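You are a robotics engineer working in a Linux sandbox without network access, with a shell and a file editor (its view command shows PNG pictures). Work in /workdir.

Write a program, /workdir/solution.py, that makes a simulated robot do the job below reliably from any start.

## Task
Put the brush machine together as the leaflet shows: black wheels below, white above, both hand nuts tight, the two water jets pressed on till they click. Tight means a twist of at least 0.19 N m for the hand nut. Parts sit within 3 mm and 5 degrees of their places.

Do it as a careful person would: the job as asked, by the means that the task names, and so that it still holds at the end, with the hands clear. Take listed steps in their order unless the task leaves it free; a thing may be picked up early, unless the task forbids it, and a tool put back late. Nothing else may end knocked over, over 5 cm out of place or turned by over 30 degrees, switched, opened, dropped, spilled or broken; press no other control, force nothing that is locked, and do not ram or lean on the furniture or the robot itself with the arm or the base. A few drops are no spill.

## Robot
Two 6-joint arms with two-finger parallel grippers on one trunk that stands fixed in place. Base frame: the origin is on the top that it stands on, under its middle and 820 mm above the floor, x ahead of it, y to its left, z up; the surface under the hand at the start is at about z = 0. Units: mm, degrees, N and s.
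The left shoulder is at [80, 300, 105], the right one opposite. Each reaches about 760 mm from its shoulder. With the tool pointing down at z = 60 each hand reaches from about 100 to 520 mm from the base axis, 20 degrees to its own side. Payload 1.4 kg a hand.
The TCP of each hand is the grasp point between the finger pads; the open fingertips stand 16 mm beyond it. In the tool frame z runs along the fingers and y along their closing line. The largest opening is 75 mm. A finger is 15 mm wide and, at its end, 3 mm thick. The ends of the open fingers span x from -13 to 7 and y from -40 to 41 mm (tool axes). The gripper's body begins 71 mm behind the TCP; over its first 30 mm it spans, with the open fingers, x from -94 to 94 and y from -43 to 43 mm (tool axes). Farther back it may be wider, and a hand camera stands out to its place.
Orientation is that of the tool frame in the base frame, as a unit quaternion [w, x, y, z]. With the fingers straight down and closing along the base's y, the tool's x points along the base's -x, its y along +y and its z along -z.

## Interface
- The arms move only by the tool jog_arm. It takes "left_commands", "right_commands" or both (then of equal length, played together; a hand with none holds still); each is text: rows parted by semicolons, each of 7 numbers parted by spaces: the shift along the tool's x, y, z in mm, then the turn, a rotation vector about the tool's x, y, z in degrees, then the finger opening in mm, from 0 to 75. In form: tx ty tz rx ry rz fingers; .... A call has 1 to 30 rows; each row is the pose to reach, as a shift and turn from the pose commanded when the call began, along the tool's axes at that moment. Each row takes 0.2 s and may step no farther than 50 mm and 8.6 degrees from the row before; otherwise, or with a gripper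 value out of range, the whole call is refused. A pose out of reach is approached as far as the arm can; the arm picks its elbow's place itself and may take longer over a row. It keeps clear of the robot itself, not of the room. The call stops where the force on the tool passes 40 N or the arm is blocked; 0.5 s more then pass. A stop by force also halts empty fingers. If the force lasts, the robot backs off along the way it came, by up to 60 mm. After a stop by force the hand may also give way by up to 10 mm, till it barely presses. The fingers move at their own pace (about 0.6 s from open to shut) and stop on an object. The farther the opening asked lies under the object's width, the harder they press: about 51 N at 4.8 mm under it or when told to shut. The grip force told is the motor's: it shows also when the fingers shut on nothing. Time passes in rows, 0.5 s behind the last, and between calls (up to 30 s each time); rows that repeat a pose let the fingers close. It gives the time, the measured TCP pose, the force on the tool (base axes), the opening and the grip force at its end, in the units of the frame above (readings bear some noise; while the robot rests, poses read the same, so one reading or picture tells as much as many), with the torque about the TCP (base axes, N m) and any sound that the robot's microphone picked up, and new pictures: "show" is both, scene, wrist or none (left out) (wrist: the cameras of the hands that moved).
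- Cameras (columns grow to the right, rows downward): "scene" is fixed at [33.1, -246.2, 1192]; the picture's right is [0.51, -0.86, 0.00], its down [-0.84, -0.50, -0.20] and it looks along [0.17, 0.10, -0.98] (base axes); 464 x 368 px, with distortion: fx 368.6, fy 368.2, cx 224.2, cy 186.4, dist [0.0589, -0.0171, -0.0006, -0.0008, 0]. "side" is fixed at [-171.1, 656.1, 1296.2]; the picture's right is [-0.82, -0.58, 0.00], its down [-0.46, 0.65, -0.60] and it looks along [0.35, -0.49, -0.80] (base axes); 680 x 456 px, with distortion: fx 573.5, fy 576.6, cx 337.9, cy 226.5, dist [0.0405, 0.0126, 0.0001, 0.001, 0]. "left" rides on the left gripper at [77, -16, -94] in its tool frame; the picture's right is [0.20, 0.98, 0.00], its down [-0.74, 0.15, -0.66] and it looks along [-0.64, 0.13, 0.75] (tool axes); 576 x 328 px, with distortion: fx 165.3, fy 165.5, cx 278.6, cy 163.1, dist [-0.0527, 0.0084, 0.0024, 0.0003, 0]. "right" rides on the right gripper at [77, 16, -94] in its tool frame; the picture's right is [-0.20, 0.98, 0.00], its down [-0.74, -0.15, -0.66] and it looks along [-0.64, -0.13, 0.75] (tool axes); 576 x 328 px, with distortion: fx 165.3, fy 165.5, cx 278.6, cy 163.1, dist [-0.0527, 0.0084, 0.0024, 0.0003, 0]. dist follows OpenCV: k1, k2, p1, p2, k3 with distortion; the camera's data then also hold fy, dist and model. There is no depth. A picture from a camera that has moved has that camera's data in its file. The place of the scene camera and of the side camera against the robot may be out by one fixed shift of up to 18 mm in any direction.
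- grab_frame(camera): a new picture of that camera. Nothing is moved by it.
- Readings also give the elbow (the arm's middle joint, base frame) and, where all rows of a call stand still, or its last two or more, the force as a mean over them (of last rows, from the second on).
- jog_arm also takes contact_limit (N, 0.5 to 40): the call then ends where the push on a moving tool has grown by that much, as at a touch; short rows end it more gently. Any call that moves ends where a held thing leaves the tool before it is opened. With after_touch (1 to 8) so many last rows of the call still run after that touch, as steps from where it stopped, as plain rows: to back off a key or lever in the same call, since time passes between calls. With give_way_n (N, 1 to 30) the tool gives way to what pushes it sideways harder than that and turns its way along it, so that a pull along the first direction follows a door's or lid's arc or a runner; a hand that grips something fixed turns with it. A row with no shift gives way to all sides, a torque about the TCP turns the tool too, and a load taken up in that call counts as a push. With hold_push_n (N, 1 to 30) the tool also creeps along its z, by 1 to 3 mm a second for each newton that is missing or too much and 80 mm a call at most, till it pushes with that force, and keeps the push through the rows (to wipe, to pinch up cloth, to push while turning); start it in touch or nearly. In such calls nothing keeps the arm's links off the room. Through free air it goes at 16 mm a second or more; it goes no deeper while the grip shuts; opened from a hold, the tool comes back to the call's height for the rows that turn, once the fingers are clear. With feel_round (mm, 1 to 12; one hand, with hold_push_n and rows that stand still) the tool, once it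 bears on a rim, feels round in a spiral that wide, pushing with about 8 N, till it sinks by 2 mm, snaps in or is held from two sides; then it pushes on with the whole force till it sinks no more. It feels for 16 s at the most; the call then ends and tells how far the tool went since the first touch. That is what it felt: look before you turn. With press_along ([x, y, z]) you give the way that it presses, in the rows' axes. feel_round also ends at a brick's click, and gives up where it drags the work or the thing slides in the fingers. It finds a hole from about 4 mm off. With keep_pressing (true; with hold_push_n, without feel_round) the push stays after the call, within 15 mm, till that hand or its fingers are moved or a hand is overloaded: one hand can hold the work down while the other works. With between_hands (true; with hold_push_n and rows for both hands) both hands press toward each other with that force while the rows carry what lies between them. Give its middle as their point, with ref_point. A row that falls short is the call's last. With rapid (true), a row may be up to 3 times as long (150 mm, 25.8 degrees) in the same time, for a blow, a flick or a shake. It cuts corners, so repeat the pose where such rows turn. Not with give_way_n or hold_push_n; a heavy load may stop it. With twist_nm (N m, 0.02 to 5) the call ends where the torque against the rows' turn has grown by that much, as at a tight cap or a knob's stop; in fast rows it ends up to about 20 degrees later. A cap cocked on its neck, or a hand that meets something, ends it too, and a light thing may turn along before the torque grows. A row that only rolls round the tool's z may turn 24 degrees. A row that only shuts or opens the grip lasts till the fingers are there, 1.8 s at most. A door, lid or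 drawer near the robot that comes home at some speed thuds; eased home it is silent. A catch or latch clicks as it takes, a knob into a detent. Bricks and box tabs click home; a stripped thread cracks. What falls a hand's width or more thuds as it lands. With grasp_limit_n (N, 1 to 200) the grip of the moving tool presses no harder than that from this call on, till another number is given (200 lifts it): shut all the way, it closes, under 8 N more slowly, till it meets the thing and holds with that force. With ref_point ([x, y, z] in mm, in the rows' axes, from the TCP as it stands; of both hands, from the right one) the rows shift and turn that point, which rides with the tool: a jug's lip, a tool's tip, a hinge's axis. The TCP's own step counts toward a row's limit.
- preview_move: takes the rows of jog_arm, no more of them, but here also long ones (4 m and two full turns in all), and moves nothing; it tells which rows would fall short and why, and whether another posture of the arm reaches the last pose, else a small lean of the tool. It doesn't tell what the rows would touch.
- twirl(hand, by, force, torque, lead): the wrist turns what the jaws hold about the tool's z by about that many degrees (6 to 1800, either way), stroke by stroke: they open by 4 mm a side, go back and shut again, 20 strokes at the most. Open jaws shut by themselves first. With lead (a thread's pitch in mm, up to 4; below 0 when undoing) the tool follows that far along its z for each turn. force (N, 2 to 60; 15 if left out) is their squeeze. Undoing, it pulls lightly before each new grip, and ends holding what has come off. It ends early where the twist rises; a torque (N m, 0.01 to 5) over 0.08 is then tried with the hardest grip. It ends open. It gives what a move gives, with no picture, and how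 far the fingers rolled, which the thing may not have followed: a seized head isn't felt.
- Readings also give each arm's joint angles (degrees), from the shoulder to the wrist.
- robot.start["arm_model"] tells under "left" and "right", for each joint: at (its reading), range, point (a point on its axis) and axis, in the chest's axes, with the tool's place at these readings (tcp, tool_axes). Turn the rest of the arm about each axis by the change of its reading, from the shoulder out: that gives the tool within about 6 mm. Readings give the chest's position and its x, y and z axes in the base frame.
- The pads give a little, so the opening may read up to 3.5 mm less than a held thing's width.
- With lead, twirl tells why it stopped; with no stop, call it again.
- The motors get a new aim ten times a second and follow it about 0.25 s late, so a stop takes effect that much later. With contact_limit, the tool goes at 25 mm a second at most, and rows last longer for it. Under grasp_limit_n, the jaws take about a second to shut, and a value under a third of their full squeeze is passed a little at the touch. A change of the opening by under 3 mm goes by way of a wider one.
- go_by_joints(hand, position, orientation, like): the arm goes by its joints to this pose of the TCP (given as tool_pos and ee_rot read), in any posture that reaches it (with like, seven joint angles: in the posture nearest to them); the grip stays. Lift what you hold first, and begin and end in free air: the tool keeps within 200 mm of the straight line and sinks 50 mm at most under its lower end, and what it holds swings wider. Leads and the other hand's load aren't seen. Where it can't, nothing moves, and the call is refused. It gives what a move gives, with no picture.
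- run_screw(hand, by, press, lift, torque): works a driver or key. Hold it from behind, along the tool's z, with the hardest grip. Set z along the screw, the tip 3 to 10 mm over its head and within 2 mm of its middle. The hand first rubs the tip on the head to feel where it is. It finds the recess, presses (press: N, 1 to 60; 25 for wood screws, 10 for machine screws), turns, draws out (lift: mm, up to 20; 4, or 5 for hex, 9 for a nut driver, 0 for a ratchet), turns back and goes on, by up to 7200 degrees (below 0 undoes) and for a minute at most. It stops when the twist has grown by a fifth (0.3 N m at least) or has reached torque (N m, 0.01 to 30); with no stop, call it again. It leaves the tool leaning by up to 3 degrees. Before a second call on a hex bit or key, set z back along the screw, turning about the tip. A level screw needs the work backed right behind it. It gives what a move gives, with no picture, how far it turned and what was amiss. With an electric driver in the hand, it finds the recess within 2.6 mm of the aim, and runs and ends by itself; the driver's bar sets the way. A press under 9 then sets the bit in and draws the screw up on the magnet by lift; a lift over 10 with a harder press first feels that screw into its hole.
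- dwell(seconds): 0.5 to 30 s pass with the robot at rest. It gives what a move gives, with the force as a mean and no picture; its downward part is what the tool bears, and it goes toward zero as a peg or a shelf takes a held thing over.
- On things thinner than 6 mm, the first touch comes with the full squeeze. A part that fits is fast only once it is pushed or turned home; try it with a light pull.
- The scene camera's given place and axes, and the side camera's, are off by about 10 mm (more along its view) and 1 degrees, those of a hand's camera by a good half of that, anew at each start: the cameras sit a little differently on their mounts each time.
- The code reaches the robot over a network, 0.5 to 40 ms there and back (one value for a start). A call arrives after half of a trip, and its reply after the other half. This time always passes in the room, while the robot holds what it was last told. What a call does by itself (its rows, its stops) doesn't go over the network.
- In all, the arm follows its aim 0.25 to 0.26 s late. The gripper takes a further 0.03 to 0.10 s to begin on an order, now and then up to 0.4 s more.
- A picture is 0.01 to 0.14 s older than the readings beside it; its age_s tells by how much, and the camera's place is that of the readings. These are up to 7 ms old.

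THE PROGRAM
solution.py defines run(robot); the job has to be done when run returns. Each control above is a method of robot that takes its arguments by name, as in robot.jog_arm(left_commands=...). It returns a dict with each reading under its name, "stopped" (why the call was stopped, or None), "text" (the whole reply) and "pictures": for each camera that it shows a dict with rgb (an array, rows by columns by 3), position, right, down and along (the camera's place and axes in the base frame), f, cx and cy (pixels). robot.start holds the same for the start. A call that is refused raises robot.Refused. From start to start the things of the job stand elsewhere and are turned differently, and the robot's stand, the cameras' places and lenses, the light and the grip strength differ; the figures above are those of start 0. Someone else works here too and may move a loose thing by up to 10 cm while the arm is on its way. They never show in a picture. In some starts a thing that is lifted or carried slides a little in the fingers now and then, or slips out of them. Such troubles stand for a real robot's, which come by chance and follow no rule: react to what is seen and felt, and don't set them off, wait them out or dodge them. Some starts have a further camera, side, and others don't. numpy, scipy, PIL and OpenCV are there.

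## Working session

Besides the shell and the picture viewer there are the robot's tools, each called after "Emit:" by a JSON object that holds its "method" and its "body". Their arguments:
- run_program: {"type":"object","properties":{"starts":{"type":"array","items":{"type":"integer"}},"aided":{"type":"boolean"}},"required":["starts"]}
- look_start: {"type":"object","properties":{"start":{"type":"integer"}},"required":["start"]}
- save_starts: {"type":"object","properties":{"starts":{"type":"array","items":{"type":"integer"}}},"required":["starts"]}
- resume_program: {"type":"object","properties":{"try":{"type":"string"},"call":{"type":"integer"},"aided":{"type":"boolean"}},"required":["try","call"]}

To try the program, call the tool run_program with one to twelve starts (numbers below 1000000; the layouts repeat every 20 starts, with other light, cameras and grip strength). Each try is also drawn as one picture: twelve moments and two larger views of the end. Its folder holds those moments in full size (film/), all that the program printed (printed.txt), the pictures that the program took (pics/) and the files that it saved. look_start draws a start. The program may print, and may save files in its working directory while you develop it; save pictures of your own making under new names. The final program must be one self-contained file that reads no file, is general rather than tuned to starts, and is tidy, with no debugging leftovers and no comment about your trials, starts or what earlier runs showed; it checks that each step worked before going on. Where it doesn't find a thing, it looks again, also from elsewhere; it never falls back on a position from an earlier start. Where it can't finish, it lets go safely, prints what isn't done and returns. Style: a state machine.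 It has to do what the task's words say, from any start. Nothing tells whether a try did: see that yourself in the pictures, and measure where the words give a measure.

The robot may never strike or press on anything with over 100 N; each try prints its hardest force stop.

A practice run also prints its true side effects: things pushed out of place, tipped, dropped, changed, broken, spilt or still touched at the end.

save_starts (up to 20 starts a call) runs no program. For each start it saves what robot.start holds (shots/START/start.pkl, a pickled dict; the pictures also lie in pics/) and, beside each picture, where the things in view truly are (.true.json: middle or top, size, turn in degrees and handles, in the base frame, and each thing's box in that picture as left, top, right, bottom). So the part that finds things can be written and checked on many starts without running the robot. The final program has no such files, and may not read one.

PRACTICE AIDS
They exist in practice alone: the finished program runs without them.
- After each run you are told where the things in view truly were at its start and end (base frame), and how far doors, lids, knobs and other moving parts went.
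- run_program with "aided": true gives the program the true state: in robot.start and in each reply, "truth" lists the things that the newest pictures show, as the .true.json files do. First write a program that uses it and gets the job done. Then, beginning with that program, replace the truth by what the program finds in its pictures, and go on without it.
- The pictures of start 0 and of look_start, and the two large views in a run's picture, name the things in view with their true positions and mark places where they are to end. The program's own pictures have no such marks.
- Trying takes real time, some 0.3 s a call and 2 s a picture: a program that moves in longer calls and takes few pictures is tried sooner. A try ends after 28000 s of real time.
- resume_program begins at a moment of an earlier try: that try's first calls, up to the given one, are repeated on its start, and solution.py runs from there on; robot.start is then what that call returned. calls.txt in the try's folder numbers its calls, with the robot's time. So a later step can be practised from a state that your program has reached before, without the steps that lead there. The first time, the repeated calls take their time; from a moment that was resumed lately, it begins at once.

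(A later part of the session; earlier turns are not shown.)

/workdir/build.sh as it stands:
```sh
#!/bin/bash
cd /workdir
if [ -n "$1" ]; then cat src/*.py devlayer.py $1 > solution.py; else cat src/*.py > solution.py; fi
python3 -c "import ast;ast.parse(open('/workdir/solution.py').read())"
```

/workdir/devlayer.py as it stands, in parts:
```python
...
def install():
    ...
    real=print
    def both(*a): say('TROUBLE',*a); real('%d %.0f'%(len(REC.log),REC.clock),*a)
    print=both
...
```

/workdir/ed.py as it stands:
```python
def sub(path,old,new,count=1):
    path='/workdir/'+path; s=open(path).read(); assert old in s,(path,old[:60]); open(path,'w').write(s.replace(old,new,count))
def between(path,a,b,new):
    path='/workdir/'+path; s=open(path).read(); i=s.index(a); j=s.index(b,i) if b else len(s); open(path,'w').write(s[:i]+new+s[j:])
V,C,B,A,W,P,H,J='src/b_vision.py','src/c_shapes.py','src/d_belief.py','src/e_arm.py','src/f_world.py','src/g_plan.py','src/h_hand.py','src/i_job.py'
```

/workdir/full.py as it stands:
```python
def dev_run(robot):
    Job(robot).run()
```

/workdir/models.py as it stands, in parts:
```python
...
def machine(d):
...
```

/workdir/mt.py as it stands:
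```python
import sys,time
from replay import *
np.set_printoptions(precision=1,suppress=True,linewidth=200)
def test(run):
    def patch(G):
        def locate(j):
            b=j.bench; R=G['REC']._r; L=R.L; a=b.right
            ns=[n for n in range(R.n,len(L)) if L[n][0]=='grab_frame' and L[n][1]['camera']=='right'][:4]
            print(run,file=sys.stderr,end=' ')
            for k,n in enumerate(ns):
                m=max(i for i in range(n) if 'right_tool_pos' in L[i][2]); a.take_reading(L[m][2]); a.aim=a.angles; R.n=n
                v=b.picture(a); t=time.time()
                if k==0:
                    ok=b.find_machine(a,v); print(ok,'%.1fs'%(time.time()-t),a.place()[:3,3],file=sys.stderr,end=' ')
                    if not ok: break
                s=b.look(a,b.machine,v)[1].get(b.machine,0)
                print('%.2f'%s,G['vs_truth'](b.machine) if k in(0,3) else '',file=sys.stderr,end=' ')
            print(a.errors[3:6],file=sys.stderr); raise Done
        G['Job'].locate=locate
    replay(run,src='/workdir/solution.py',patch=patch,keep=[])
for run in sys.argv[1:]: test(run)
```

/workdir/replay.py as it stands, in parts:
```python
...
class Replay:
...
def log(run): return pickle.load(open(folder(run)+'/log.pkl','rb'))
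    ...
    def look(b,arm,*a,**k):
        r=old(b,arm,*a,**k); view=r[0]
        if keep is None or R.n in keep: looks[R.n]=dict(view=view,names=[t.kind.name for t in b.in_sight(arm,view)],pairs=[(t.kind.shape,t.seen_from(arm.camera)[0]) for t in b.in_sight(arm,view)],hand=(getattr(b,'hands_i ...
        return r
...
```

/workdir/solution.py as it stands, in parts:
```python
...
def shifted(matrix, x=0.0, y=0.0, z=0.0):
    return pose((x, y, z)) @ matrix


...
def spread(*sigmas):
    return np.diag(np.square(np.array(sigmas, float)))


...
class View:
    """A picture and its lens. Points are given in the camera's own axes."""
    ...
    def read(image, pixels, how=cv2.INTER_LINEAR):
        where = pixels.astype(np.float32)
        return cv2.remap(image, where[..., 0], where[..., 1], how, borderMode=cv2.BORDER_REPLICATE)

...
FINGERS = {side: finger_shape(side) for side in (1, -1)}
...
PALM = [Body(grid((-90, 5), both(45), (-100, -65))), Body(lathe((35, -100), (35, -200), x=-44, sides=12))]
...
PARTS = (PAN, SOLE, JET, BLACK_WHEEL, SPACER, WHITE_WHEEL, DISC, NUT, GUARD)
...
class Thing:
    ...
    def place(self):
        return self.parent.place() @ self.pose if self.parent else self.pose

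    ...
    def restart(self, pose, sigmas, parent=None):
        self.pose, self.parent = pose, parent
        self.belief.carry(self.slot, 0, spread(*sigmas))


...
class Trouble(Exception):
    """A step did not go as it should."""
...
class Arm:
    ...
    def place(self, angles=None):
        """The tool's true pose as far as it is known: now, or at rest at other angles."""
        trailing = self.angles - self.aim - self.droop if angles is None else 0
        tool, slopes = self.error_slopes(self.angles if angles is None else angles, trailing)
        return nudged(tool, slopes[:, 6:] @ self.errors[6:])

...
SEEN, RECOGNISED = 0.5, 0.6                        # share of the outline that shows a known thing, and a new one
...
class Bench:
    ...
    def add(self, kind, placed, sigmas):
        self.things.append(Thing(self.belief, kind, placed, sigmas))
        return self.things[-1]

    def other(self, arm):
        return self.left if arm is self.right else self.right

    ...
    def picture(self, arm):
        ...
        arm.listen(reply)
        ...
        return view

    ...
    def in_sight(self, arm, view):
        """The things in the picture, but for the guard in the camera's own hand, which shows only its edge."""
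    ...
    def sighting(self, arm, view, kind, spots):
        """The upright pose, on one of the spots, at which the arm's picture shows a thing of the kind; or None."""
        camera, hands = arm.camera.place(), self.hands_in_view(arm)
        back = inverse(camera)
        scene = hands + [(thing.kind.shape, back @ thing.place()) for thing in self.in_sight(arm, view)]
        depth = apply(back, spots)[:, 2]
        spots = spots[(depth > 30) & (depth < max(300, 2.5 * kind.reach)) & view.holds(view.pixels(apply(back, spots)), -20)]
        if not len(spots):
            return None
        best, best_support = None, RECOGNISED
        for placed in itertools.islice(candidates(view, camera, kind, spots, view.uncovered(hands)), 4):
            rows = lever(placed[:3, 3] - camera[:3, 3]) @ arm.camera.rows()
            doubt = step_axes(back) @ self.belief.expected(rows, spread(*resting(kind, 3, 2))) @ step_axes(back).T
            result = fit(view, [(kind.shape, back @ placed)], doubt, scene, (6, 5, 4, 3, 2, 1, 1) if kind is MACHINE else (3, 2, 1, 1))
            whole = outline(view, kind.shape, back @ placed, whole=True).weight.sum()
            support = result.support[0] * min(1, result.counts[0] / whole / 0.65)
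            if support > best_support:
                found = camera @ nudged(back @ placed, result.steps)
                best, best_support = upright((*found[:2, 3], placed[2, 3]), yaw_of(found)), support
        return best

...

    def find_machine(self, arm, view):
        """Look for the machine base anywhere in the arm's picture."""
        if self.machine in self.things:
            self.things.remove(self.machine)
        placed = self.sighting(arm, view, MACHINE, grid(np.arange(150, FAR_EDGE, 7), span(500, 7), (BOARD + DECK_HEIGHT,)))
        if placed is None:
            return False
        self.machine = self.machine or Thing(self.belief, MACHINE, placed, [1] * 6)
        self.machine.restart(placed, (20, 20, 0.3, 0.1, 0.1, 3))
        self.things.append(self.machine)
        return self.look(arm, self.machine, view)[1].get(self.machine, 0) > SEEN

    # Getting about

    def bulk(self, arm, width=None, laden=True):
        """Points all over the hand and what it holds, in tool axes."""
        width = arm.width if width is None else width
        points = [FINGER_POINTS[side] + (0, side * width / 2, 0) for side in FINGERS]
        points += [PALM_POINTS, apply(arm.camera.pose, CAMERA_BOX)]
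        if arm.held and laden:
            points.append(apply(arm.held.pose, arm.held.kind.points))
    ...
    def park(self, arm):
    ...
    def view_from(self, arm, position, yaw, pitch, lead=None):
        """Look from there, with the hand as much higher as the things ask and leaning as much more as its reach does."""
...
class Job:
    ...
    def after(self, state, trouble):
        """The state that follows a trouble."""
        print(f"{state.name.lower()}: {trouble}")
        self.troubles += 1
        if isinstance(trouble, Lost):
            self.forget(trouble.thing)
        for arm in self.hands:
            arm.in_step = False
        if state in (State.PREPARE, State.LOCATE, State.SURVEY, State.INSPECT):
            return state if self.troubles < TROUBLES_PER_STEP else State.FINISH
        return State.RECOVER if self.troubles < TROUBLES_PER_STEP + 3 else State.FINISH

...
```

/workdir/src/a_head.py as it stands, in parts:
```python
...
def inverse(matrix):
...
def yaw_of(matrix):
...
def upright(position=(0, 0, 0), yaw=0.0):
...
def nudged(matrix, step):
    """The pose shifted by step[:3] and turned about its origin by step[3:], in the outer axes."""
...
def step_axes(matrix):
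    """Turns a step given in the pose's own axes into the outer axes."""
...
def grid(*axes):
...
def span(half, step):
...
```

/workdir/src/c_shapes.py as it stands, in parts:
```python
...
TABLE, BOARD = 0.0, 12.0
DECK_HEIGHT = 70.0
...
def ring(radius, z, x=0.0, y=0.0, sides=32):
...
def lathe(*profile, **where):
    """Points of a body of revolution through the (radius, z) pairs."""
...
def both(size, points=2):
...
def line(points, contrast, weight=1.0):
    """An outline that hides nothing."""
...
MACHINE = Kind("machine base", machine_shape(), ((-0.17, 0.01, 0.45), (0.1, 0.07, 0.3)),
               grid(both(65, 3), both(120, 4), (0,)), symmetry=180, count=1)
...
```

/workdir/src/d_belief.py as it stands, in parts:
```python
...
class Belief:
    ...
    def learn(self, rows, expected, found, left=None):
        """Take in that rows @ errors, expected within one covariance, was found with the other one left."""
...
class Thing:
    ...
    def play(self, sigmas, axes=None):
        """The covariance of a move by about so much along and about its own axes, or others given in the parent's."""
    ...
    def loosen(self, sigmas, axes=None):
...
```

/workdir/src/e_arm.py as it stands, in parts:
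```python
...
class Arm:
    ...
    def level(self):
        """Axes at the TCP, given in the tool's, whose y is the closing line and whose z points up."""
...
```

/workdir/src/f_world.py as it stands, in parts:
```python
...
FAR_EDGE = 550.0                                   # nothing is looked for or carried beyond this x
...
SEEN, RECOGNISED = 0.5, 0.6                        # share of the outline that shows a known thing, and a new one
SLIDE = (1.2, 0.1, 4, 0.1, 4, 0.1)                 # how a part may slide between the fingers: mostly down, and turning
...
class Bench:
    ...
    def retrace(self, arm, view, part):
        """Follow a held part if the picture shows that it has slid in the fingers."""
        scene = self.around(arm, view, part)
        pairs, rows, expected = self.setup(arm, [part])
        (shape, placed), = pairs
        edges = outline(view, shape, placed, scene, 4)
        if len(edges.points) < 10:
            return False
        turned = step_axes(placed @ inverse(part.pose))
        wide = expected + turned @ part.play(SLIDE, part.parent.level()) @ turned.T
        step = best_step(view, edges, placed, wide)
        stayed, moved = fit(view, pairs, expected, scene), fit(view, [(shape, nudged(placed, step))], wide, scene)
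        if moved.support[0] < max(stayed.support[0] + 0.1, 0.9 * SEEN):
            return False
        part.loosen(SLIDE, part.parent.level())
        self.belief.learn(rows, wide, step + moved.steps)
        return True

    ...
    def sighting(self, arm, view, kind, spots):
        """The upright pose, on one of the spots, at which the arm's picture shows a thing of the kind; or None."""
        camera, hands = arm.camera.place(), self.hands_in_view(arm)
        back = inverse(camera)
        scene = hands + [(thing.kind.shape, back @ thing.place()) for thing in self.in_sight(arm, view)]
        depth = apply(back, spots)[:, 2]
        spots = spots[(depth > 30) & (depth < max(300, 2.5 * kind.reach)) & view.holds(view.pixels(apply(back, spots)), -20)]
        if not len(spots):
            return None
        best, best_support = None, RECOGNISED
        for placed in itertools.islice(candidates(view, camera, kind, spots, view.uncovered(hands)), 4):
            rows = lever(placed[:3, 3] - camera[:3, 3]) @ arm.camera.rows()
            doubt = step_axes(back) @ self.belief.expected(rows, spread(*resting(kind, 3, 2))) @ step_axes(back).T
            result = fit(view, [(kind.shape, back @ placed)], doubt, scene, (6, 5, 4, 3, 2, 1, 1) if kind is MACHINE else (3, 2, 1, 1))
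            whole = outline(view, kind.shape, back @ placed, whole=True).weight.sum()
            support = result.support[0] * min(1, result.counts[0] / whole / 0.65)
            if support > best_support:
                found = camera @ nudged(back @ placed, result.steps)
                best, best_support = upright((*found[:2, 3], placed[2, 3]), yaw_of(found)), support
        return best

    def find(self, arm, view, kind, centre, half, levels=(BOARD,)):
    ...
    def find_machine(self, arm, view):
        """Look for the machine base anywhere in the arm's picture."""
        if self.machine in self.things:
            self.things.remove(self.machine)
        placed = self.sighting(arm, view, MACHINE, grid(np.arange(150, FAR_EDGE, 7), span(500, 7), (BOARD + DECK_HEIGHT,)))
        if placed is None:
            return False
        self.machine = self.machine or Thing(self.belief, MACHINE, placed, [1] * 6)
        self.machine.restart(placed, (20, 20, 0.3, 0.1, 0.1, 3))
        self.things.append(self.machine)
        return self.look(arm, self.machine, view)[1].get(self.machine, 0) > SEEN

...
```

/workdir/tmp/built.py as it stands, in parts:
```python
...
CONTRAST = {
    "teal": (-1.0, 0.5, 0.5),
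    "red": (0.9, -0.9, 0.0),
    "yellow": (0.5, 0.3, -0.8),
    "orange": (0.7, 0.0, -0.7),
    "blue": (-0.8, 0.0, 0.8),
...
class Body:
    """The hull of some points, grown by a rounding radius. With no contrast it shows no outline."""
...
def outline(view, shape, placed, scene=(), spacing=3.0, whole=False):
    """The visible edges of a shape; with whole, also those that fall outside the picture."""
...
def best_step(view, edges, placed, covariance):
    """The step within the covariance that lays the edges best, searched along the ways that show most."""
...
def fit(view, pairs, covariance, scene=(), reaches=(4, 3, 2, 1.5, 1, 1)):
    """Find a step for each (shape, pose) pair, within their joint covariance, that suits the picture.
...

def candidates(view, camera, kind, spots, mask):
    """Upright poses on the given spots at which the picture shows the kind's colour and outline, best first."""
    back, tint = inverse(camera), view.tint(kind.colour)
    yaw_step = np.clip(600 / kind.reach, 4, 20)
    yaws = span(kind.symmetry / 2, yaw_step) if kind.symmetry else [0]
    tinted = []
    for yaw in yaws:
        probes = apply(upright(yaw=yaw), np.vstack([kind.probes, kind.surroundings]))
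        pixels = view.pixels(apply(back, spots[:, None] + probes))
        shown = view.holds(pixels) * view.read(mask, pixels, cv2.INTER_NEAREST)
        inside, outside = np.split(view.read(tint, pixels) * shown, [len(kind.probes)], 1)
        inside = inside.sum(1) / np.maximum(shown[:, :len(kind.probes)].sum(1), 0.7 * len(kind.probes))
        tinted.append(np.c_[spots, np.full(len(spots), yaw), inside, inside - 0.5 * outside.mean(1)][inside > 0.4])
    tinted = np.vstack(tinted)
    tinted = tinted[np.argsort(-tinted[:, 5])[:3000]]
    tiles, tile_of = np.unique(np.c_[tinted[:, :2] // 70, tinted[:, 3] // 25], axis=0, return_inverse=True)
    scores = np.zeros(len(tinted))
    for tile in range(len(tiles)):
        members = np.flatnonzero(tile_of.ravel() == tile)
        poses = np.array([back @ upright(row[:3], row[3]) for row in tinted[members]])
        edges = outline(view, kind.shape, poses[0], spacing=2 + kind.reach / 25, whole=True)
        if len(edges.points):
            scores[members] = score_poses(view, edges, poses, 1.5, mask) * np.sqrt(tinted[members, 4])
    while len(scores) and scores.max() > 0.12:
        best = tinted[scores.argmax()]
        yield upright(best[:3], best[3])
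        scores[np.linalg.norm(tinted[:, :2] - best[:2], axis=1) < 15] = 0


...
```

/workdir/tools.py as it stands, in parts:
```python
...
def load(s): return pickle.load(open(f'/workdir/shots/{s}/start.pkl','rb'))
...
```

```bash
cd /workdir && python3 - <<'E'
from ed import *
sub(W,"""            result = fit(view, [(kind.shape, back @ placed)], doubt, scene, (6, 5, 4, 3, 2, 1, 1) if kind is MACHINE else (3, 2, 1, 1))
            whole = outline(view, kind.shape, back @ placed, whole=True).weight.sum()
            support = result.support[0] * min(1, result.counts[0] / whole / 0.65)
            if support > best_support:
                found = camera @ nudged(back @ placed, result.steps)
""","""            seen = back @ placed
            if kind is MACHINE:
                seen = nudged(seen, best_step(view, outline(view, kind.shape, seen, scene, 5), seen, doubt))
            result = fit(view, [(kind.shape, seen)], doubt, scene, (6, 4, 3, 2, 1, 1) if kind is MACHINE else (3, 2, 1, 1))
            whole = outline(view, kind.shape, seen, whole=True).weight.sum()
            support = result.support[0] * min(1, result.counts[0] / whole / 0.65)
            if kind is MACHINE: print(placed[:3,3],yaw_of(placed),result.support,support,file=__import__('sys').stderr)
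            if support > best_support:
                found = camera @ nudged(seen, result.steps)
""")
E
./build.sh full.py; sed -i 's/def both(\*a): say/def both(*a,**k): k and real(*a,**k); say/' devlayer.py; ./build.sh full.py; timeout 560 python3 mt.py 009_start2 010_start22 008_start2 007_start2 2>&1 | sed 's/  */ /g'
```

```text
009_start2 [ 311. -203. 82.] 0.0 [0.4] 0.3644149277170872
[ 297. -210. 82.] 8.0 [0.2] 0.2456429912741874
[ 297. -189. 82.] 16.0 [0.3] 0.3063793050316674
[ 318. -189. 82.] 8.0 [0.4] 0.41342302794706864
False 4.7s [ 257.7 -144.5 251.6] [ 0. -0. 0.]
010_start22 [ 304. -203. 82.] 0.0 [0.4] 0.42737853383267105
[ 318. -196. 82.] -8.0 [0.9] 0.9160461818166195
[ 332. -210. 82.] -12.0 [0.9] 0.9255495017107178
[ 283. -203. 82.] 16.0 [0.3] 0.31585115662900487
True 4.8s [ 246.3 -163.2 261.7] 0.87 [-11.5 -15.8 -0.5] y-3.8 0.91 0.93 0.94 [-7.4 -4.9 -0.5] y-0.1 [-8.1 0.3 -2.3]
008_start2 [ 318. -196. 82.] 8.0 [0.3] 0.3200227340887803
[ 290. -196. 82.] 20.0 [0.3] 0.2696153564947384
[ 297. -210. 82.] 8.0 [0.3] 0.2564753059821995
[ 346. -196. 82.] 0.0 [0.9] 0.887640294694985
True 5.5s [ 251.9 -133.2 263.1] 0.90 [ -8. -18.7 -0.5] y-4.2 0.90 0.94 0.90 [-5.8 -5.9 -0.5] y-0.3 [-7.5 0.5 -1.8]
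007_start2 [ 311. -196. 82.] 4.0 [0.4] 0.3890667877621794
[ 346. -196. 82.] 0.0 [0.9] 0.9078660356734845
[ 325. -189. 82.] 4.0 [0.5] 0.5034938424096075
[ 290. -196. 82.] 20.0 [0.3] 0.25696539662015233
True 3.6s [ 254.6 -131.7 263.2] 0.88 [ -7.9 -17.5 -0.5] y-3.6 0.88 0.94 0.89 [-6.5 -4.6 -0.5] y0.0 [-7.5 0.4 -2. ]
```

```bash
cd /workdir && python3 - <<'E'
from ed import *
sub(W,"grid(np.arange(150, FAR_EDGE, 7), span(500, 7), (BOARD + DECK_HEIGHT,)))","grid(np.arange(150, FAR_EDGE, 7), span(500, 7), BOARD + DECK_HEIGHT + span(24, 12)))")
sub(W,"""        self.machine = self.machine or Thing""","""        placed[2, 3] = BOARD + DECK_HEIGHT
        self.machine = self.machine or Thing""")
E
./build.sh full.py; timeout 560 python3 mt.py 009_start2 010_start22 008_start2 007_start2 010_start29 010_start25 2>&1 | sed 's/  */ /g'
```

```text
009_start2 [ 346. -196. 58.] 0.0 [0.9] 0.8915323329749029
[ 339. -210. 58.] 8.0 [0.4] 0.36532305071134175
[ 318. -196. 70.] 8.0 [0.4] 0.43462902363469136
[ 297. -189. 82.] 16.0 [0.3] 0.3063793050316674
True 5.2s [ 251.8 -133.3 263. ] 0.88 [ -7.7 -19.1 -0.5] y-4.3 0.89 0.94 0.92 [-6.3 -6.4 -0.5] y-0.5 [-7.7 0.6 -1.8]
010_start22 [ 339. -203. 58.] 0.0 [0.9] 0.8895200078765978
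[ 332. -189. 70.] 8.0 [0.9] 0.9014168101707349
[ 318. -196. 70.] -8.0 [0.9] 0.8950470396477879
[ 346. -182. 58.] 4.0 [0.9] 0.8885496838326704
True 5.2s [ 246.3 -163.2 261.7] 0.87 [-11.5 -15.8 -0.5] y-3.8 0.91 0.92 0.94 [-7.4 -4.9 -0.5] y-0.1 [-8.1 0.3 -2.3]
008_start2 [ 346. -196. 58.] 0.0 [0.9] 0.887496137821227
[ 339. -210. 58.] 8.0 [0.4] 0.36448626919845023
[ 318. -196. 70.] 8.0 [0.4] 0.4309940803584836
[ 276. -182. 94.] 24.000000000000004 [0.3] 0.2185379261799857
True 5.8s [ 251.9 -133.2 263.1] 0.90 [ -8. -18.7 -0.5] y-4.2 0.90 0.94 0.90 [-5.8 -5.9 -0.5] y-0.3 [-7.5 0.5 -1.8]
007_start2 [ 346. -196. 58.] 0.0 [0.9] 0.8700066745225175
[ 318. -196. 70.] 8.0 [0.4] 0.404954689802175
[ 339. -210. 58.] 8.0 [0.4] 0.37989408973923494
[ 332. -189. 58.] 4.0 [0.9] 0.8630437239241527
True 5.5s [ 254.6 -131.7 263.2] 0.88 [ -7.9 -17.5 -0.5] y-3.6 0.88 0.94 0.89 [-6.5 -4.5 -0.5] y0.0 [-7.5 0.4 -2. ]
010_start29 [ 360. -161. 94.] 0.0 [0.9] 0.8960370630800187
[ 374. -168. 82.] -4.0 [0.9] 0.8986999769835321
[ 381. -154. 82.] 4.0 [0.9] 0.8927642499646262
[ 388. -175. 82.] -8.0 [0.9] 0.8943429228228332
True 4.8s [ 276.7 -141.8 246.3] 0.93 [ 1.7 -3.1 -0.5] y-0.5 0.90 0.91 0.88 [-2.3 -4.9 -0.5] y0.2 [ 3.4 -3. -0.5]
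010_start25 [ 346. -189. 82.] 4.0 [0.9] 0.8984224101990448
[ 360. -182. 58.] 8.0 [0.3] 0.34321214622921886
[ 332. -196. 82.] 4.0 [0.9] 0.8957895926734932
[ 367. -196. 58.] 0.0 [0.5] 0.45067613938608975
True 5.5s [ 269.5 -163.7 256.5] 0.89 [-6.7 -6.8 -0.5] y1.3 0.91 0.92 0.91 [-5.3 -3.2 -0.5] y0.4 [-5. -0.9 2.7]
```

```bash
cd /workdir && python3 - <<'E'
from ed import *
between(W,"            seen = back @ placed\n","            if support > best_support","""            result = fit(view, [(kind.shape, back @ placed)], doubt, scene, (3, 3, 2, 2, 1, 1))
            whole = outline(view, kind.shape, back @ placed, whole=True).weight.sum()
            support = result.support[0] * min(1, result.counts[0] / whole / 0.65)
            if kind is MACHINE: print('%.2f'%support,end=' ',file=__import__('sys').stderr)
""")
sub(W,"found = camera @ nudged(seen, result.steps)","found = camera @ nudged(back @ placed, result.steps)")
E
./build.sh full.py; timeout 560 python3 mt.py 009_start{1,2,4,5,9,10} 008_start{2,3,7,8} 007_start2 010_start{20,21,22,23,24,25,28,29,30,34} 2>&1 | sed 's/  */ /g' | cut -c1-130;  ls tmp/looks*|wc -l
```

```text
009_start1 0.91 0.38 0.91 0.31 True 3.9s [ 261.5 -133.2 255.5] 0.92 [-3. -1.6 -0.5] y4.4 0.89 0.91 0.84 [-6.2 -3. -0.5] y1.4 [-2.7
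009_start2 0.89 0.34 0.33 0.32 True 3.6s [ 251.8 -133.3 263. ] 0.88 [ -7.7 -19.1 -0.5] y-4.3 0.89 0.94 0.92 [-6.3 -6.4 -0.5] y-0.5
009_start4 0.90 0.39 0.41 0.38 True 3.6s [ 283.3 -176.2 249.8] 0.89 [ 0.6 -3.8 -0.5] y-3.7 0.90 0.90 0.88 [-2.2 -3.3 -0.5] y-0.6 [
009_start5 0.85 0.27 0.36 0.17 True 3.7s [ 250.7 -180.2 261.6] 0.89 [-7.3 -5.7 -0.5] y1.2 0.88 0.89 0.89 [-6.2 -3. -0.5] y0.5 [-5.
009_start9 0.92 0.64 0.43 0.53 True 3.7s [ 259.9 -204.6 245.8] 0.92 [ 3.4 -6.1 -0.5] y-1.5 0.90 0.89 0.89 [-2.6 -5.2 -0.5] y0.4 [ 
009_start10 0.88 0.35 0.88 0.31 True 3.5s [ 240.1 -180.1 254.5] 0.90 [-4.1 2.8 -0.5] y2.3 0.91 0.89 0.86 [-2.1 -0.5 -0.5] y0.0 [-1
008_start2 0.72 0.31 0.39 0.22 True 3.4s [ 251.9 -133.2 263.1] 0.90 [ -8. -18.6 -0.5] y-4.2 0.90 0.94 0.90 [-5.9 -5.8 -0.5] y-0.3 
008_start3 0.88 0.88 0.34 0.36 True 3.3s [ 213.7 -169.7 254.8] 0.88 [ 0.2 -16.4 -0.5] y-5.7 0.89 0.88 0.84 [-3.3 -8.4 -0.5] y-1.1 
008_start7 0.94 0.39 0.43 0.28 True 3.3s [ 259.7 -167.2 244.8] 0.94 [-3.2 9.6 -0.5] y5.2 0.90 0.93 0.86 [-5.2 4.3 -0.5] y0.8 [3. 0
008_start8 0.95 0.62 0.46 0.34 True 3.4s [ 299.4 -182.9 252.7] 0.95 [-2.7 -3.2 -0.5] y-2.7 0.91 0.95 0.91 [-2.9 -2. -0.5] y-0.0 [-
007_start2 0.56 0.32 0.32 0.35 False 3.1s [ 260.3 -142.8 252.1] [ 0. -0. -0.]
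010_start20 0.93 0.94 0.50 0.39 True 3.5s [ 247.2 -140.6 248.3] 0.93 [-2.9 -8.5 -0.5] y-2.5 0.91 0.90 0.88 [-3.6 -3.9 -0.5] y0.1 [
010_start21 0.90 0.51 0.35 0.35 True 3.9s [ 245.4 -185.9 254.7] 0.88 [-5.5 -2. -0.5] y4.4 0.87 0.88 0.88 [-5.8 -3.1 -0.5] y1.2 [-2
010_start22 0.42 0.30 0.27 0.33 False 3.1s [ 251.6 -173.5 251.5] [-0. 0. -0.]
010_start23 0.92 0.53 0.37 0.39 True 4.3s [ 258. -153.7 252.9] 0.92 [ -4.9 -12.8 -0.5] y-5.9 0.91 0.92 0.90 [-2.9 -4.3 -0.5] y-0.4
010_start24 0.90 0.46 0.28 0.43 True 3.5s [ 260.4 -170.9 249.7] 0.90 [-0.2 -5. -0.5] y-3.7 0.88 0.93 0.89 [-2. -3.8 -0.5] y-0.5 [ 
010_start25 0.90 0.38 0.32 0.32 True 3.5s [ 269.5 -163.7 256.5] 0.89 [-6.7 -6.8 -0.5] y1.3 0.91 0.92 0.92 [-5.3 -3.2 -0.5] y0.4 [-
010_start28 0.89 0.89 0.41 0.43 True 3.4s [ 270. -232.5 253.4] 0.89 [-0.6 -4.8 -0.5] y-2.5 0.91 0.95 0.94 [-1.5 -2. -0.5] y-0.0 [-
010_start29 0.91 0.35 0.35 0.34 True 3.5s [ 276.6 -141.8 246.3] 0.93 [ 1.7 -3.1 -0.5] y-0.5 0.90 0.91 0.88 [-2.3 -4.8 -0.5] y0.2 [
010_start30 0.90 0.89 0.35 0.35 True 3.4s [ 250.6 -174.4 254.3] 0.90 [-4.1 3.6 -0.5] y2.6 0.88 0.86 0.88 [-3.6 -1.3 -0.5] y-0.1 [-
010_start34 0.85 0.33 0.47 0.31 True 3.3s [ 268.3 -166. 253. ] 0.87 [-4.6 -1.3 -0.5] y-0.4 0.91 0.83 0.83 [-4. -2.8 -0.5] y-0.2 [-
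11
```

```bash
cd /workdir && python3 - <<'E'
from ed import *
between(W,"            result = fit(view, [(kind.shape, back @ placed)], doubt","        return best\n","""            step, result = refit(view, kind.shape, back @ placed, doubt, scene)
            whole = outline(view, kind.shape, back @ placed, whole=True).weight.sum()
            support = result.support[0] * min(1, result.counts[0] / whole / 0.65)
            if kind is MACHINE: print('%.2f'%support,end=' ',file=__import__('sys').stderr)
            if support > best_support:
                found = camera @ nudged(back @ placed, step)
                best, best_support = upright((*found[:2, 3], placed[2, 3]), yaw_of(found)), support
""")
sub(V,"def candidates(",'''def refit(view, shape, placed, covariance, scene):
    """Search for one shape within the whole covariance, then fit it. Gives the sum of both steps, and the fit."""
    edges = outline(view, shape, placed, scene, 4)
    step = best_step(view, edges, placed, covariance) if len(edges.points) >= 10 else np.zeros(6)
    result = fit(view, [(shape, nudged(placed, step))], covariance, scene)
    return step + result.steps, result


def candidates(''')
between(W,"        (shape, placed), = pairs\n","        part.loosen(SLIDE","""        (shape, placed), = pairs
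        turned = step_axes(placed @ inverse(part.pose))
        wide = expected + turned @ part.play(SLIDE, part.parent.level()) @ turned.T
        stayed, (step, moved) = fit(view, pairs, expected, scene), refit(view, shape, placed, wide, scene)
        if moved.support[0] < max(stayed.support[0] + 0.1, 0.9 * SEEN) or moved.counts[0] < 8:
            return False
""")
sub(W,"self.belief.learn(rows, wide, step + moved.steps)","self.belief.learn(rows, wide, step)")
E
./build.sh full.py; timeout 560 python3 mt.py 009_start{2,5} 008_start{2,3,7,8} 007_start2 010_start{22,23,25,34} 2>&1 | sed 's/  */ /g' | cut -c1-130
```

```text
009_start2 0.89 0.39 0.41 0.31 True 4.8s [ 251.9 -133.3 263. ] 0.88 [ -7.6 -19.1 -0.5] y-4.3 0.89 0.94 0.92 [-6.3 -6.4 -0.5] y-0.5
009_start5 0.85 0.84 0.84 0.16 True 4.3s [ 250.9 -180.1 261.2] 0.89 [-6.3 -5.5 -0.5] y0.5 0.88 0.89 0.89 [-5.7 -2.7 -0.5] y0.5 [-5
008_start2 0.89 0.37 0.42 0.23 True 4.5s [ 251.9 -133.2 263.1] 0.90 [ -8. -18.7 -0.5] y-4.2 0.90 0.94 0.90 [-5.8 -5.9 -0.5] y-0.3 
008_start3 0.89 0.89 0.87 0.87 True 4.3s [ 213.7 -169.7 254.8] 0.88 [ 0.2 -16.4 -0.5] y-5.7 0.89 0.88 0.84 [-3.3 -8.4 -0.5] y-1.1 
008_start7 0.94 0.37 0.43 0.94 True 4.0s [ 259.7 -167.2 244.8] 0.94 [-3.2 9.6 -0.5] y5.2 0.90 0.93 0.86 [-5.2 4.3 -0.5] y0.8 [3. 0
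008_start8 0.95 0.56 0.95 0.58 True 4.5s [ 299.4 -182.9 252.7] 0.95 [-2.7 -3.2 -0.5] y-2.7 0.91 0.95 0.91 [-2.9 -2. -0.5] y-0.0 [-
007_start2 0.87 0.37 0.37 0.86 True 4.4s [ 254.6 -131.7 263.2] 0.88 [ -7.9 -17.5 -0.5] y-3.6 0.88 0.94 0.88 [-6.5 -4.5 -0.5] y0.0 
010_start22 0.56 0.59 0.84 0.89 True 4.6s [ 246.3 -163.2 261.7] 0.87 [-11.4 -15.7 -0.5] y-3.7 0.91 0.93 0.94 [-7.4 -4.9 -0.5] y-0.
010_start23 0.91 0.50 0.43 0.92 True 4.3s [ 258. -153.7 252.9] 0.92 [ -5. -12.8 -0.5] y-5.9 0.91 0.91 0.90 [-2.9 -4.4 -0.5] y-0.4 
010_start25 0.90 0.49 0.57 0.44 True 4.6s [ 269.5 -163.7 256.5] 0.89 [-6.7 -6.8 -0.5] y1.3 0.91 0.92 0.91 [-5.4 -3.2 -0.5] y0.4 [-
010_start34 0.85 0.84 0.53 0.49 True 4.4s [ 268.3 -166.1 253. ] 0.87 [-4.6 -1.4 -0.5] y-0.4 0.91 0.84 0.83 [-4. -2.8 -0.5] y-0.2 [
```

```bash
cd /workdir && python3 - <<'E'
from ed import *
sub(W,"""            if kind is MACHINE: print('%.2f'%support,end=' ',file=__import__('sys').stderr)\n""","")
sub(W,"""        scene = hands + [(thing.kind.shape, back @ thing.place()) for thing in self.in_sight(arm, view)]
""","""        scene = hands + [(thing.kind.shape, back @ thing.place()) for thing in self.in_sight(arm, view)
                         if thing.kind is not kind or kind.count > 1]
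""")
between(W,"    def find_machine(","    # Getting about","""    def find_machine(self, arm, view):
        \"\"\"Look for the machine base anywhere in the arm's picture. It may seem too high or low to an arm not yet known.\"\"\"
        deck = BOARD + DECK_HEIGHT
        placed = self.sighting(arm, view, MACHINE, grid(np.arange(150, FAR_EDGE, 7), span(500, 7), deck + span(24, 12)))
        if placed is None:
            return False
        self.machine = self.machine or self.add(MACHINE, placed, [1] * 6)
        self.machine.restart(upright((*placed[:2, 3], deck), yaw_of(placed)), (20, 20, 0.3, 0.1, 0.1, 3))
        return self.look(arm, self.machine, view)[1].get(self.machine, 0) > RECOGNISED

""")
sub(W,"best, best_support = None, RECOGNISED\n","best, best_support = None, RECOGNISED + 0.1 * (kind is MACHINE)\n")
between(J,"        for arm in self.hands:\n            bench.park(arm)\n        overlooking","        for arm in self.hands:\n            shares","""        for y in (-150, 150, -350, 350):
            arm = bench.left if y > 0 else bench.right
            bench.park(bench.other(arm))
            view, _ = bench.view_from(arm, (260 - 8 * self.troubles, y, 255), 10 * (-1) ** self.troubles, 22)
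            if bench.find_machine(arm, view):
                break
        else:
            raise Trouble("the machine base is not in sight")
""")
E
./build.sh full.py; cat > sup.py <<'E'
import glob,pickle,re,sys,numpy as np,cv2
from replay import log
exec(compile(open('/workdir/solution.py').read().split('# ----- development layer')[0],'s','exec'))
np.set_printoptions(precision=2,suppress=True,linewidth=200)
K={k.name:k for k in (MACHINE,*PARTS)}
def vec(s):
    m=re.match(r'\[(.*?)\]',s); return np.array(m.group(1).split(),float) if m else None
def cases(test,runs='010*'):
    out=[]
    for f in sorted(glob.glob('/workdir/tmp/looks_%s.pkl'%runs)):
        run=f.split('looks_')[1][:-4]; L=None
        for lk in pickle.load(open(f,'rb')):
            for t in lk['things']:
                if test(lk,t):
                    L=L or log(run)['log']; p=dict(list(L[lk['n']-1][2]['pictures'].values())[0])
                    out.append((run,lk,t,p))
    return out
def view_of(p): return View({**p,'rgb':cv2.imdecode(np.frombuffer(p['rgb'],np.uint8),1)})
def scene_of(lk,t):
    sh=[FINGERS[1],FINGERS[-1],PALM]*2
    return list(zip(sh,lk['hands']))+[(K[o['name']].shape,o['T']) for o in lk['things'] if o is not t]
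def rate(cs,shapes,neg=2):
    rng=np.random.default_rng(0); P=[];N=[]
    for run,lk,t,p in cs:
        v=view_of(p); sc=scene_of(lk,t); back=inverse(lk['camera']); kind=K[t['name']]
        cov=step_axes(back)@spread(2.5,2.5,1,.3,.3,1 if kind.symmetry else .1)@step_axes(back).T
        P.append([fit(v,[(s,t['T'])],cov/4,sc).support[0] for s in shapes])
        for _ in range(neg):
            a=rng.uniform(0,6.3); r=rng.uniform(25,70); T=back@shifted(t['place'],r*np.cos(a),r*np.sin(a))
            res=[refit(v,s,T,cov,sc)[1] for s in shapes]
            if res[0].counts[0]>15: N.append([x.support[0] for x in res])
    P,N=np.array(P),np.array(N)
    print(len(P),'pos min',P.min(0),'p10',np.percentile(P,10,axis=0),'med',np.median(P,axis=0))
    if len(N): print('   ',len(N),'neg max',N.max(0),'p90',np.percentile(N,90,axis=0),'med',np.median(N,axis=0))
    return P,N
if __name__=='__main__':
    for st in ('pick','verify','bring','lower','screw'):
      for name in K:
        S=[(t['support'],t['lead'],t['held']) for f in sorted(glob.glob('/workdir/tmp/looks_010*.pkl')) for lk in pickle.load(open(f,'rb')) if lk['state']==st for t in lk['things'] if t['name']==name and t['support'] is not None and (t['lead'] or t['held'] or (st=='verify' and t is [o for o in lk['things'] if o['name']==name][-1] and 0))]
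        for tag,sel in (('lead',[s for s,l,h in S if l]),('held',[s for s,l,h in S if h])):
            if sel: print(st,name,tag,len(sel),np.sort(sel)[:5],'med %.2f'%np.median(sel))
E
timeout 500 python3 sup.py
```

```text
pick splash pan lead 23 [0.55 0.56 0.56 0.7  0.73] med 0.79
pick splash pan held 23 [0.54 0.56 0.56 0.57 0.6 ] med 0.71
pick sole brush lead 11 [0.9  0.93 0.93 0.93 0.93] med 0.94
pick sole brush held 11 [0.82 0.82 0.84 0.85 0.86] med 0.87
pick water jet lead 24 [0.53 0.55 0.67 0.71 0.74] med 0.82
pick water jet held 23 [0.54 0.6  0.63 0.66 0.66] med 0.76
pick black wheel lead 40 [0.42 0.45 0.46 0.47 0.48] med 0.83
pick black wheel held 31 [0.26 0.53 0.54 0.55 0.56] med 0.83
pick spacer ring lead 32 [0.92 0.92 0.92 0.92 0.92] med 0.95
pick spacer ring held 32 [0.82 0.83 0.85 0.87 0.87] med 0.93
pick white wheel lead 24 [0.64 0.68 0.72 0.72 0.74] med 0.78
pick white wheel held 24 [0.49 0.5  0.53 0.59 0.6 ] med 0.65
pick clamp disc lead 23 [0.36 0.77 0.78 0.8  0.81] med 0.91
pick clamp disc held 22 [0.69 0.71 0.81 0.83 0.87] med 0.91
pick hand nut lead 23 [0.06 0.95 0.95 0.97 0.97] med 1.00
pick hand nut held 22 [0.84 0.9  0.93 0.94 0.95] med 1.00
pick splash guard lead 11 [0.47 0.6  0.62 0.67 0.68] med 0.72
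bring machine base lead 9 [0.75 0.76 0.76 0.77 0.77] med 0.77
bring splash pan held 27 [0.59 0.64 0.65 0.7  0.72] med 0.79
bring sole brush held 26 [0.78 0.8  0.8  0.8  0.81] med 0.84
bring water jet held 71 [0.52 0.56 0.56 0.58 0.58] med 0.72
bring black wheel held 63 [0.54 0.57 0.64 0.68 0.7 ] med 0.77
bring spacer ring held 65 [0.44 0.54 0.64 0.66 0.77] med 0.91
bring white wheel held 51 [0.62 0.62 0.64 0.64 0.66] med 0.73
bring clamp disc held 52 [0.54 0.54 0.56 0.66 0.68] med 0.81
bring hand nut held 55 [0.67 0.73 0.8  0.8  0.84] med 0.96
bring splash guard held 36 [0.95 0.97 0.97 0.99 0.99] med 1.00
lower splash pan held 14 [0.7  0.74 0.74 0.75 0.75] med 0.78
lower sole brush held 15 [0.64 0.66 0.67 0.67 0.68] med 0.70
lower water jet held 28 [0.42 0.47 0.48 0.53 0.54] med 0.70
lower black wheel held 26 [0.47 0.53 0.54 0.62 0.62] med 0.74
lower spacer ring held 45 [0.46 0.74 0.77 0.79 0.8 ] med 0.89
lower white wheel held 22 [0.7  0.71 0.73 0.73 0.73] med 0.77
lower clamp disc held 23 [0.71 0.73 0.75 0.76 0.76] med 0.82
lower hand nut held 22 [0.8  0.84 0.84 0.88 0.88] med 0.95
lower splash guard held 9 [0.98 0.99 0.99 0.99 0.99] med 0.99
screw hand nut lead 437 [0.05 0.11 0.14 0.14 0.16] med 0.81
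```

```bash
cd /workdir && cat > sup2.py <<'E'
from sup import *
def wheel(rim,top,bore=2,hub=None,wtop=1,wrim=.7): return [Body(lathe((37.9, 1.7), (37.9, 22.8)), rim, wrim), Body(lathe((18, 22.8), (18, 33.9)),hub,.5),line(ring(18, 34), top,wtop), line(ring(6.3, 34), "dark", bore)]
cs=cases(lambda lk,t:t['name']=='black wheel' and t['place'][2,3]<8 and not t['held'] and t['support'] is not None and lk['state'] in('pick','search') and t['T'][2,3]<260)
print('black on table'); rate(cs,[wheel('dark','light'),wheel('dark','any'),wheel('any','any'),wheel('dark','any',3,wtop=.6),wheel('dark','light',3,wtop=.5)])
CONTRAST['o2']=(0.4,-0.2,-0.8); CONTRAST['o3']=(0.2,-0.3,-0.7); CONTRAST['o4']=(0.6,-0.3,-0.7)
def jet(a,b): return [Body(lathe((8.3, 0), (8.7, 18.7)), a, 1.5), Body(lathe((8.7, 18.7), (3.9, 30)), b)]
V=[jet('orange','any'),jet('any','any'),jet('o2','any'),jet('o3','any'),jet('o4','any'),jet('o2','o2')]
cs=cases(lambda lk,t:t['name']=='water jet' and not t['held'] and not t['on'] and t['support'] is not None and lk['state'] in('pick',) and t['T'][2,3]<190)
print('jet'); rate(cs,V)
cs=cases(lambda lk,t:t['name']=='water jet' and t['held'] and t['support'] is not None)[::2]
print('jet held'); rate(cs,V,1)
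cs=cases(lambda lk,t:t['name']=='water jet' and t['on'] and t['support'] is not None and lk['state'] in('verify',) and t['T'][2,3]<190)[::3]
print('jet on'); rate(cs,V,1)
E
timeout 560 python3 sup2.py
```

```text
black on table
27 pos min [0.41 0.45 0.45 0.45 0.44] p10 [0.43 0.51 0.54 0.52 0.47] med [0.51 0.58 0.66 0.58 0.55]
    54 neg max [0.48 0.44 0.48 0.48 0.39] p90 [0.26 0.32 0.37 0.31 0.29] med [0.16 0.2  0.25 0.22 0.19]
jet
78 pos min [0.23 0.82 0.75 0.54 0.81 0.61] p10 [0.54 0.86 0.87 0.87 0.88 0.95] med [0.79 0.92 0.92 0.92 0.92 1.  ]
    132 neg max [0.82 0.94 0.94 0.94 0.94 1.  ] p90 [0.32 0.51 0.4  0.4  0.37 0.31] med [0.15 0.28 0.19 0.21 0.18 0.15]
jet held
63 pos min [0.52 0.57 0.51 0.41 0.54 0.53] p10 [0.63 0.67 0.58 0.5  0.63 0.67] med [0.73 0.77 0.72 0.62 0.74 0.78]
    54 neg max [0.48 0.76 0.51 0.56 0.45 0.5 ] p90 [0.36 0.54 0.42 0.41 0.41 0.37] med [0.23 0.36 0.26 0.26 0.25 0.19]
jet on
45 pos min [0.4  0.4  0.45 0.48 0.42 0.5 ] p10 [0.56 0.54 0.64 0.57 0.72 0.76] med [0.81 0.82 0.8  0.74 0.83 0.87]
    34 neg max [0.58 0.58 0.49 0.43 0.41 0.55] p90 [0.34 0.49 0.37 0.39 0.34 0.32] med [0.23 0.35 0.27 0.3  0.25 0.21]
```

```bash
cd /workdir && cat > sup2.py <<'E'
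from sup import *
def wheel(rim,top,bore=2,hub=None,wtop=1,wrim=.7): return [Body(lathe((37.9, 1.7), (37.9, 22.8)), rim, wrim), Body(lathe((18, 22.8), (18, 33.9)),hub,.5),line(ring(18, 34), top,wtop), line(ring(6.3, 34), "dark", bore)]
V=[wheel('dark','light'),wheel('dark','any'),wheel('any','any'),wheel('any','any',3)]
cs=cases(lambda lk,t:t['name']=='black wheel' and t['place'][2,3]>8 and not t['on'] and not t['held'] and t['support'] is not None and lk['state'] in('pick','survey') and t['T'][2,3]<260)[::6]
print('black on board'); rate(cs,V,1)
cs=cases(lambda lk,t:t['name']=='black wheel' and t['held'] and t['support'] is not None)[::3]
print('black held'); rate(cs,V,1)
cs=cases(lambda lk,t:t['name']=='black wheel' and t['on'] and t['support'] is not None and lk['state']=='verify' and t['T'][2,3]<170 and not any(o['name']=='spacer ring' and o['on'] for o in lk['things']))
print('black on'); rate(cs,V,1)
CONTRAST['o2']=(0.5,-0.25,-0.75); CONTRAST['o4']=(0.6,-0.3,-0.7)
def jet(a,b): return [Body(lathe((8.3, 0), (8.7, 18.7)), a, 1.5), Body(lathe((8.7, 18.7), (3.9, 30)), b)]
V=[jet('o2','o2'),jet('o4','o4')]
cs=cases(lambda lk,t:t['name']=='water jet' and not t['held'] and not t['on'] and t['support'] is not None and lk['state'] in('pick',) and t['T'][2,3]<190)
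print('jet'); rate(cs,V,0)
cs=cases(lambda lk,t:t['name']=='water jet' and t['held'] and t['support'] is not None)[::2]
print('jet held'); rate(cs,V,0)
CONTRAST['b2']=(-0.8,-0.1,0.5); CONTRAST['b3']=(-0.9,-0.2,0.3)
def guard(a,b): return [Body(grid(both(1.5), both(120, 13), (103.4, 115)), a),Body(grid(both(1.5), both(120, 13), (0, 103.4)), b)]
cs=cases(lambda lk,t:t['name']=='splash guard' and not t['held'] and t['support'] is not None and lk['state'] in('pick','survey','search') and t['T'][2,3]<190 and (t['lead'] or lk['state']!='pick'))
print('guard'); P,N=rate(cs,[guard('dark','blue'),guard('any','any'),guard('dark','any'),guard('dark','b2'),guard('b3','b3')],2); print(P[[c[2]['lead'] for c in cs]].T)
E
timeout 560 python3 sup2.py;  timeout 300 python3 replay.py 010_start20 762,771 "scale=2,cols=2"
```

```text
black on board
44 pos min [0.18 0.18 0.26 0.26] p10 [0.5  0.52 0.71 0.71] med [0.85 0.9  0.91 0.9 ]
    37 neg max [0.35 0.45 0.5  0.54] p90 [0.32 0.34 0.42 0.45] med [0.2  0.24 0.29 0.3 ]
black held
43 pos min [0.5  0.53 0.55 0.56] p10 [0.62 0.64 0.68 0.7 ] med [0.76 0.8  0.85 0.85]
    43 neg max [0.37 0.45 0.57 0.57] p90 [0.32 0.36 0.44 0.47] med [0.21 0.23 0.31 0.31]
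black on
20 pos min [0.61 0.69 0.71 0.72] p10 [0.66 0.71 0.75 0.74] med [0.7  0.76 0.8  0.8 ]
    20 neg max [0.4  0.39 0.55 0.54] p90 [0.32 0.35 0.51 0.47] med [0.21 0.28 0.38 0.37]
jet
78 pos min [0.58 0.65] p10 [0.95 0.95] med [1. 1.]
jet held
63 pos min [0.58 0.53] p10 [0.68 0.68] med [0.8  0.78]
guardTraceback (most recent call last):
  File "/workdir/sup2.py", line 20, in <module>
    print('guard'); P,N=rate(cs,[guard('dark','blue'),guard('any','any'),guard('dark','any'),guard('dark','b2'),guard('b3','b3')],2); print(P[[c[2]['lead'] for c in cs]].T)
                        ~~~~^^^^^^^^^^^^^^^^^^^^^^^^^^^^^^^^^^^^^^^^^^^^^^^^^^^^^^^^^^^^^^^^^^^^^^^^^^^^^^^^^^^^^^^^^^^^^^^^^^^^^^^^
  File "/workdir/sup.py", line 33, in rate
    print(len(P),'pos min',P.min(0),'p10',np.percentile(P,10,axis=0),'med',np.median(P,axis=0))
                           ~~~~~^^^
    return umr_minimum(a, axis, None, out, keepdims, initial, where)
ValueError: zero-size array to reduction operation minimum which has no identity
Traceback (most recent call last):
  File "/workdir/replay.py", line 61, in <module>
    else: show(replay(sys.argv[1],max(ns)+1,keep=ns),ns,**opt)
          ~~~~^^^^^^^^^^^^^^^^^^^^^^^^^^^^^^^^^^^^^^^^^^^^^^^^
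  File "/workdir/replay.py", line 51, in show
    sheet(name,[(n,overlay(G,G['looks'][n]['view'],G['looks'][n]['pairs'],G['looks'][n]['hand'],**k)) for n in ns],cols)
                             ~~~~~~~~~~^^^
KeyError: 771
```

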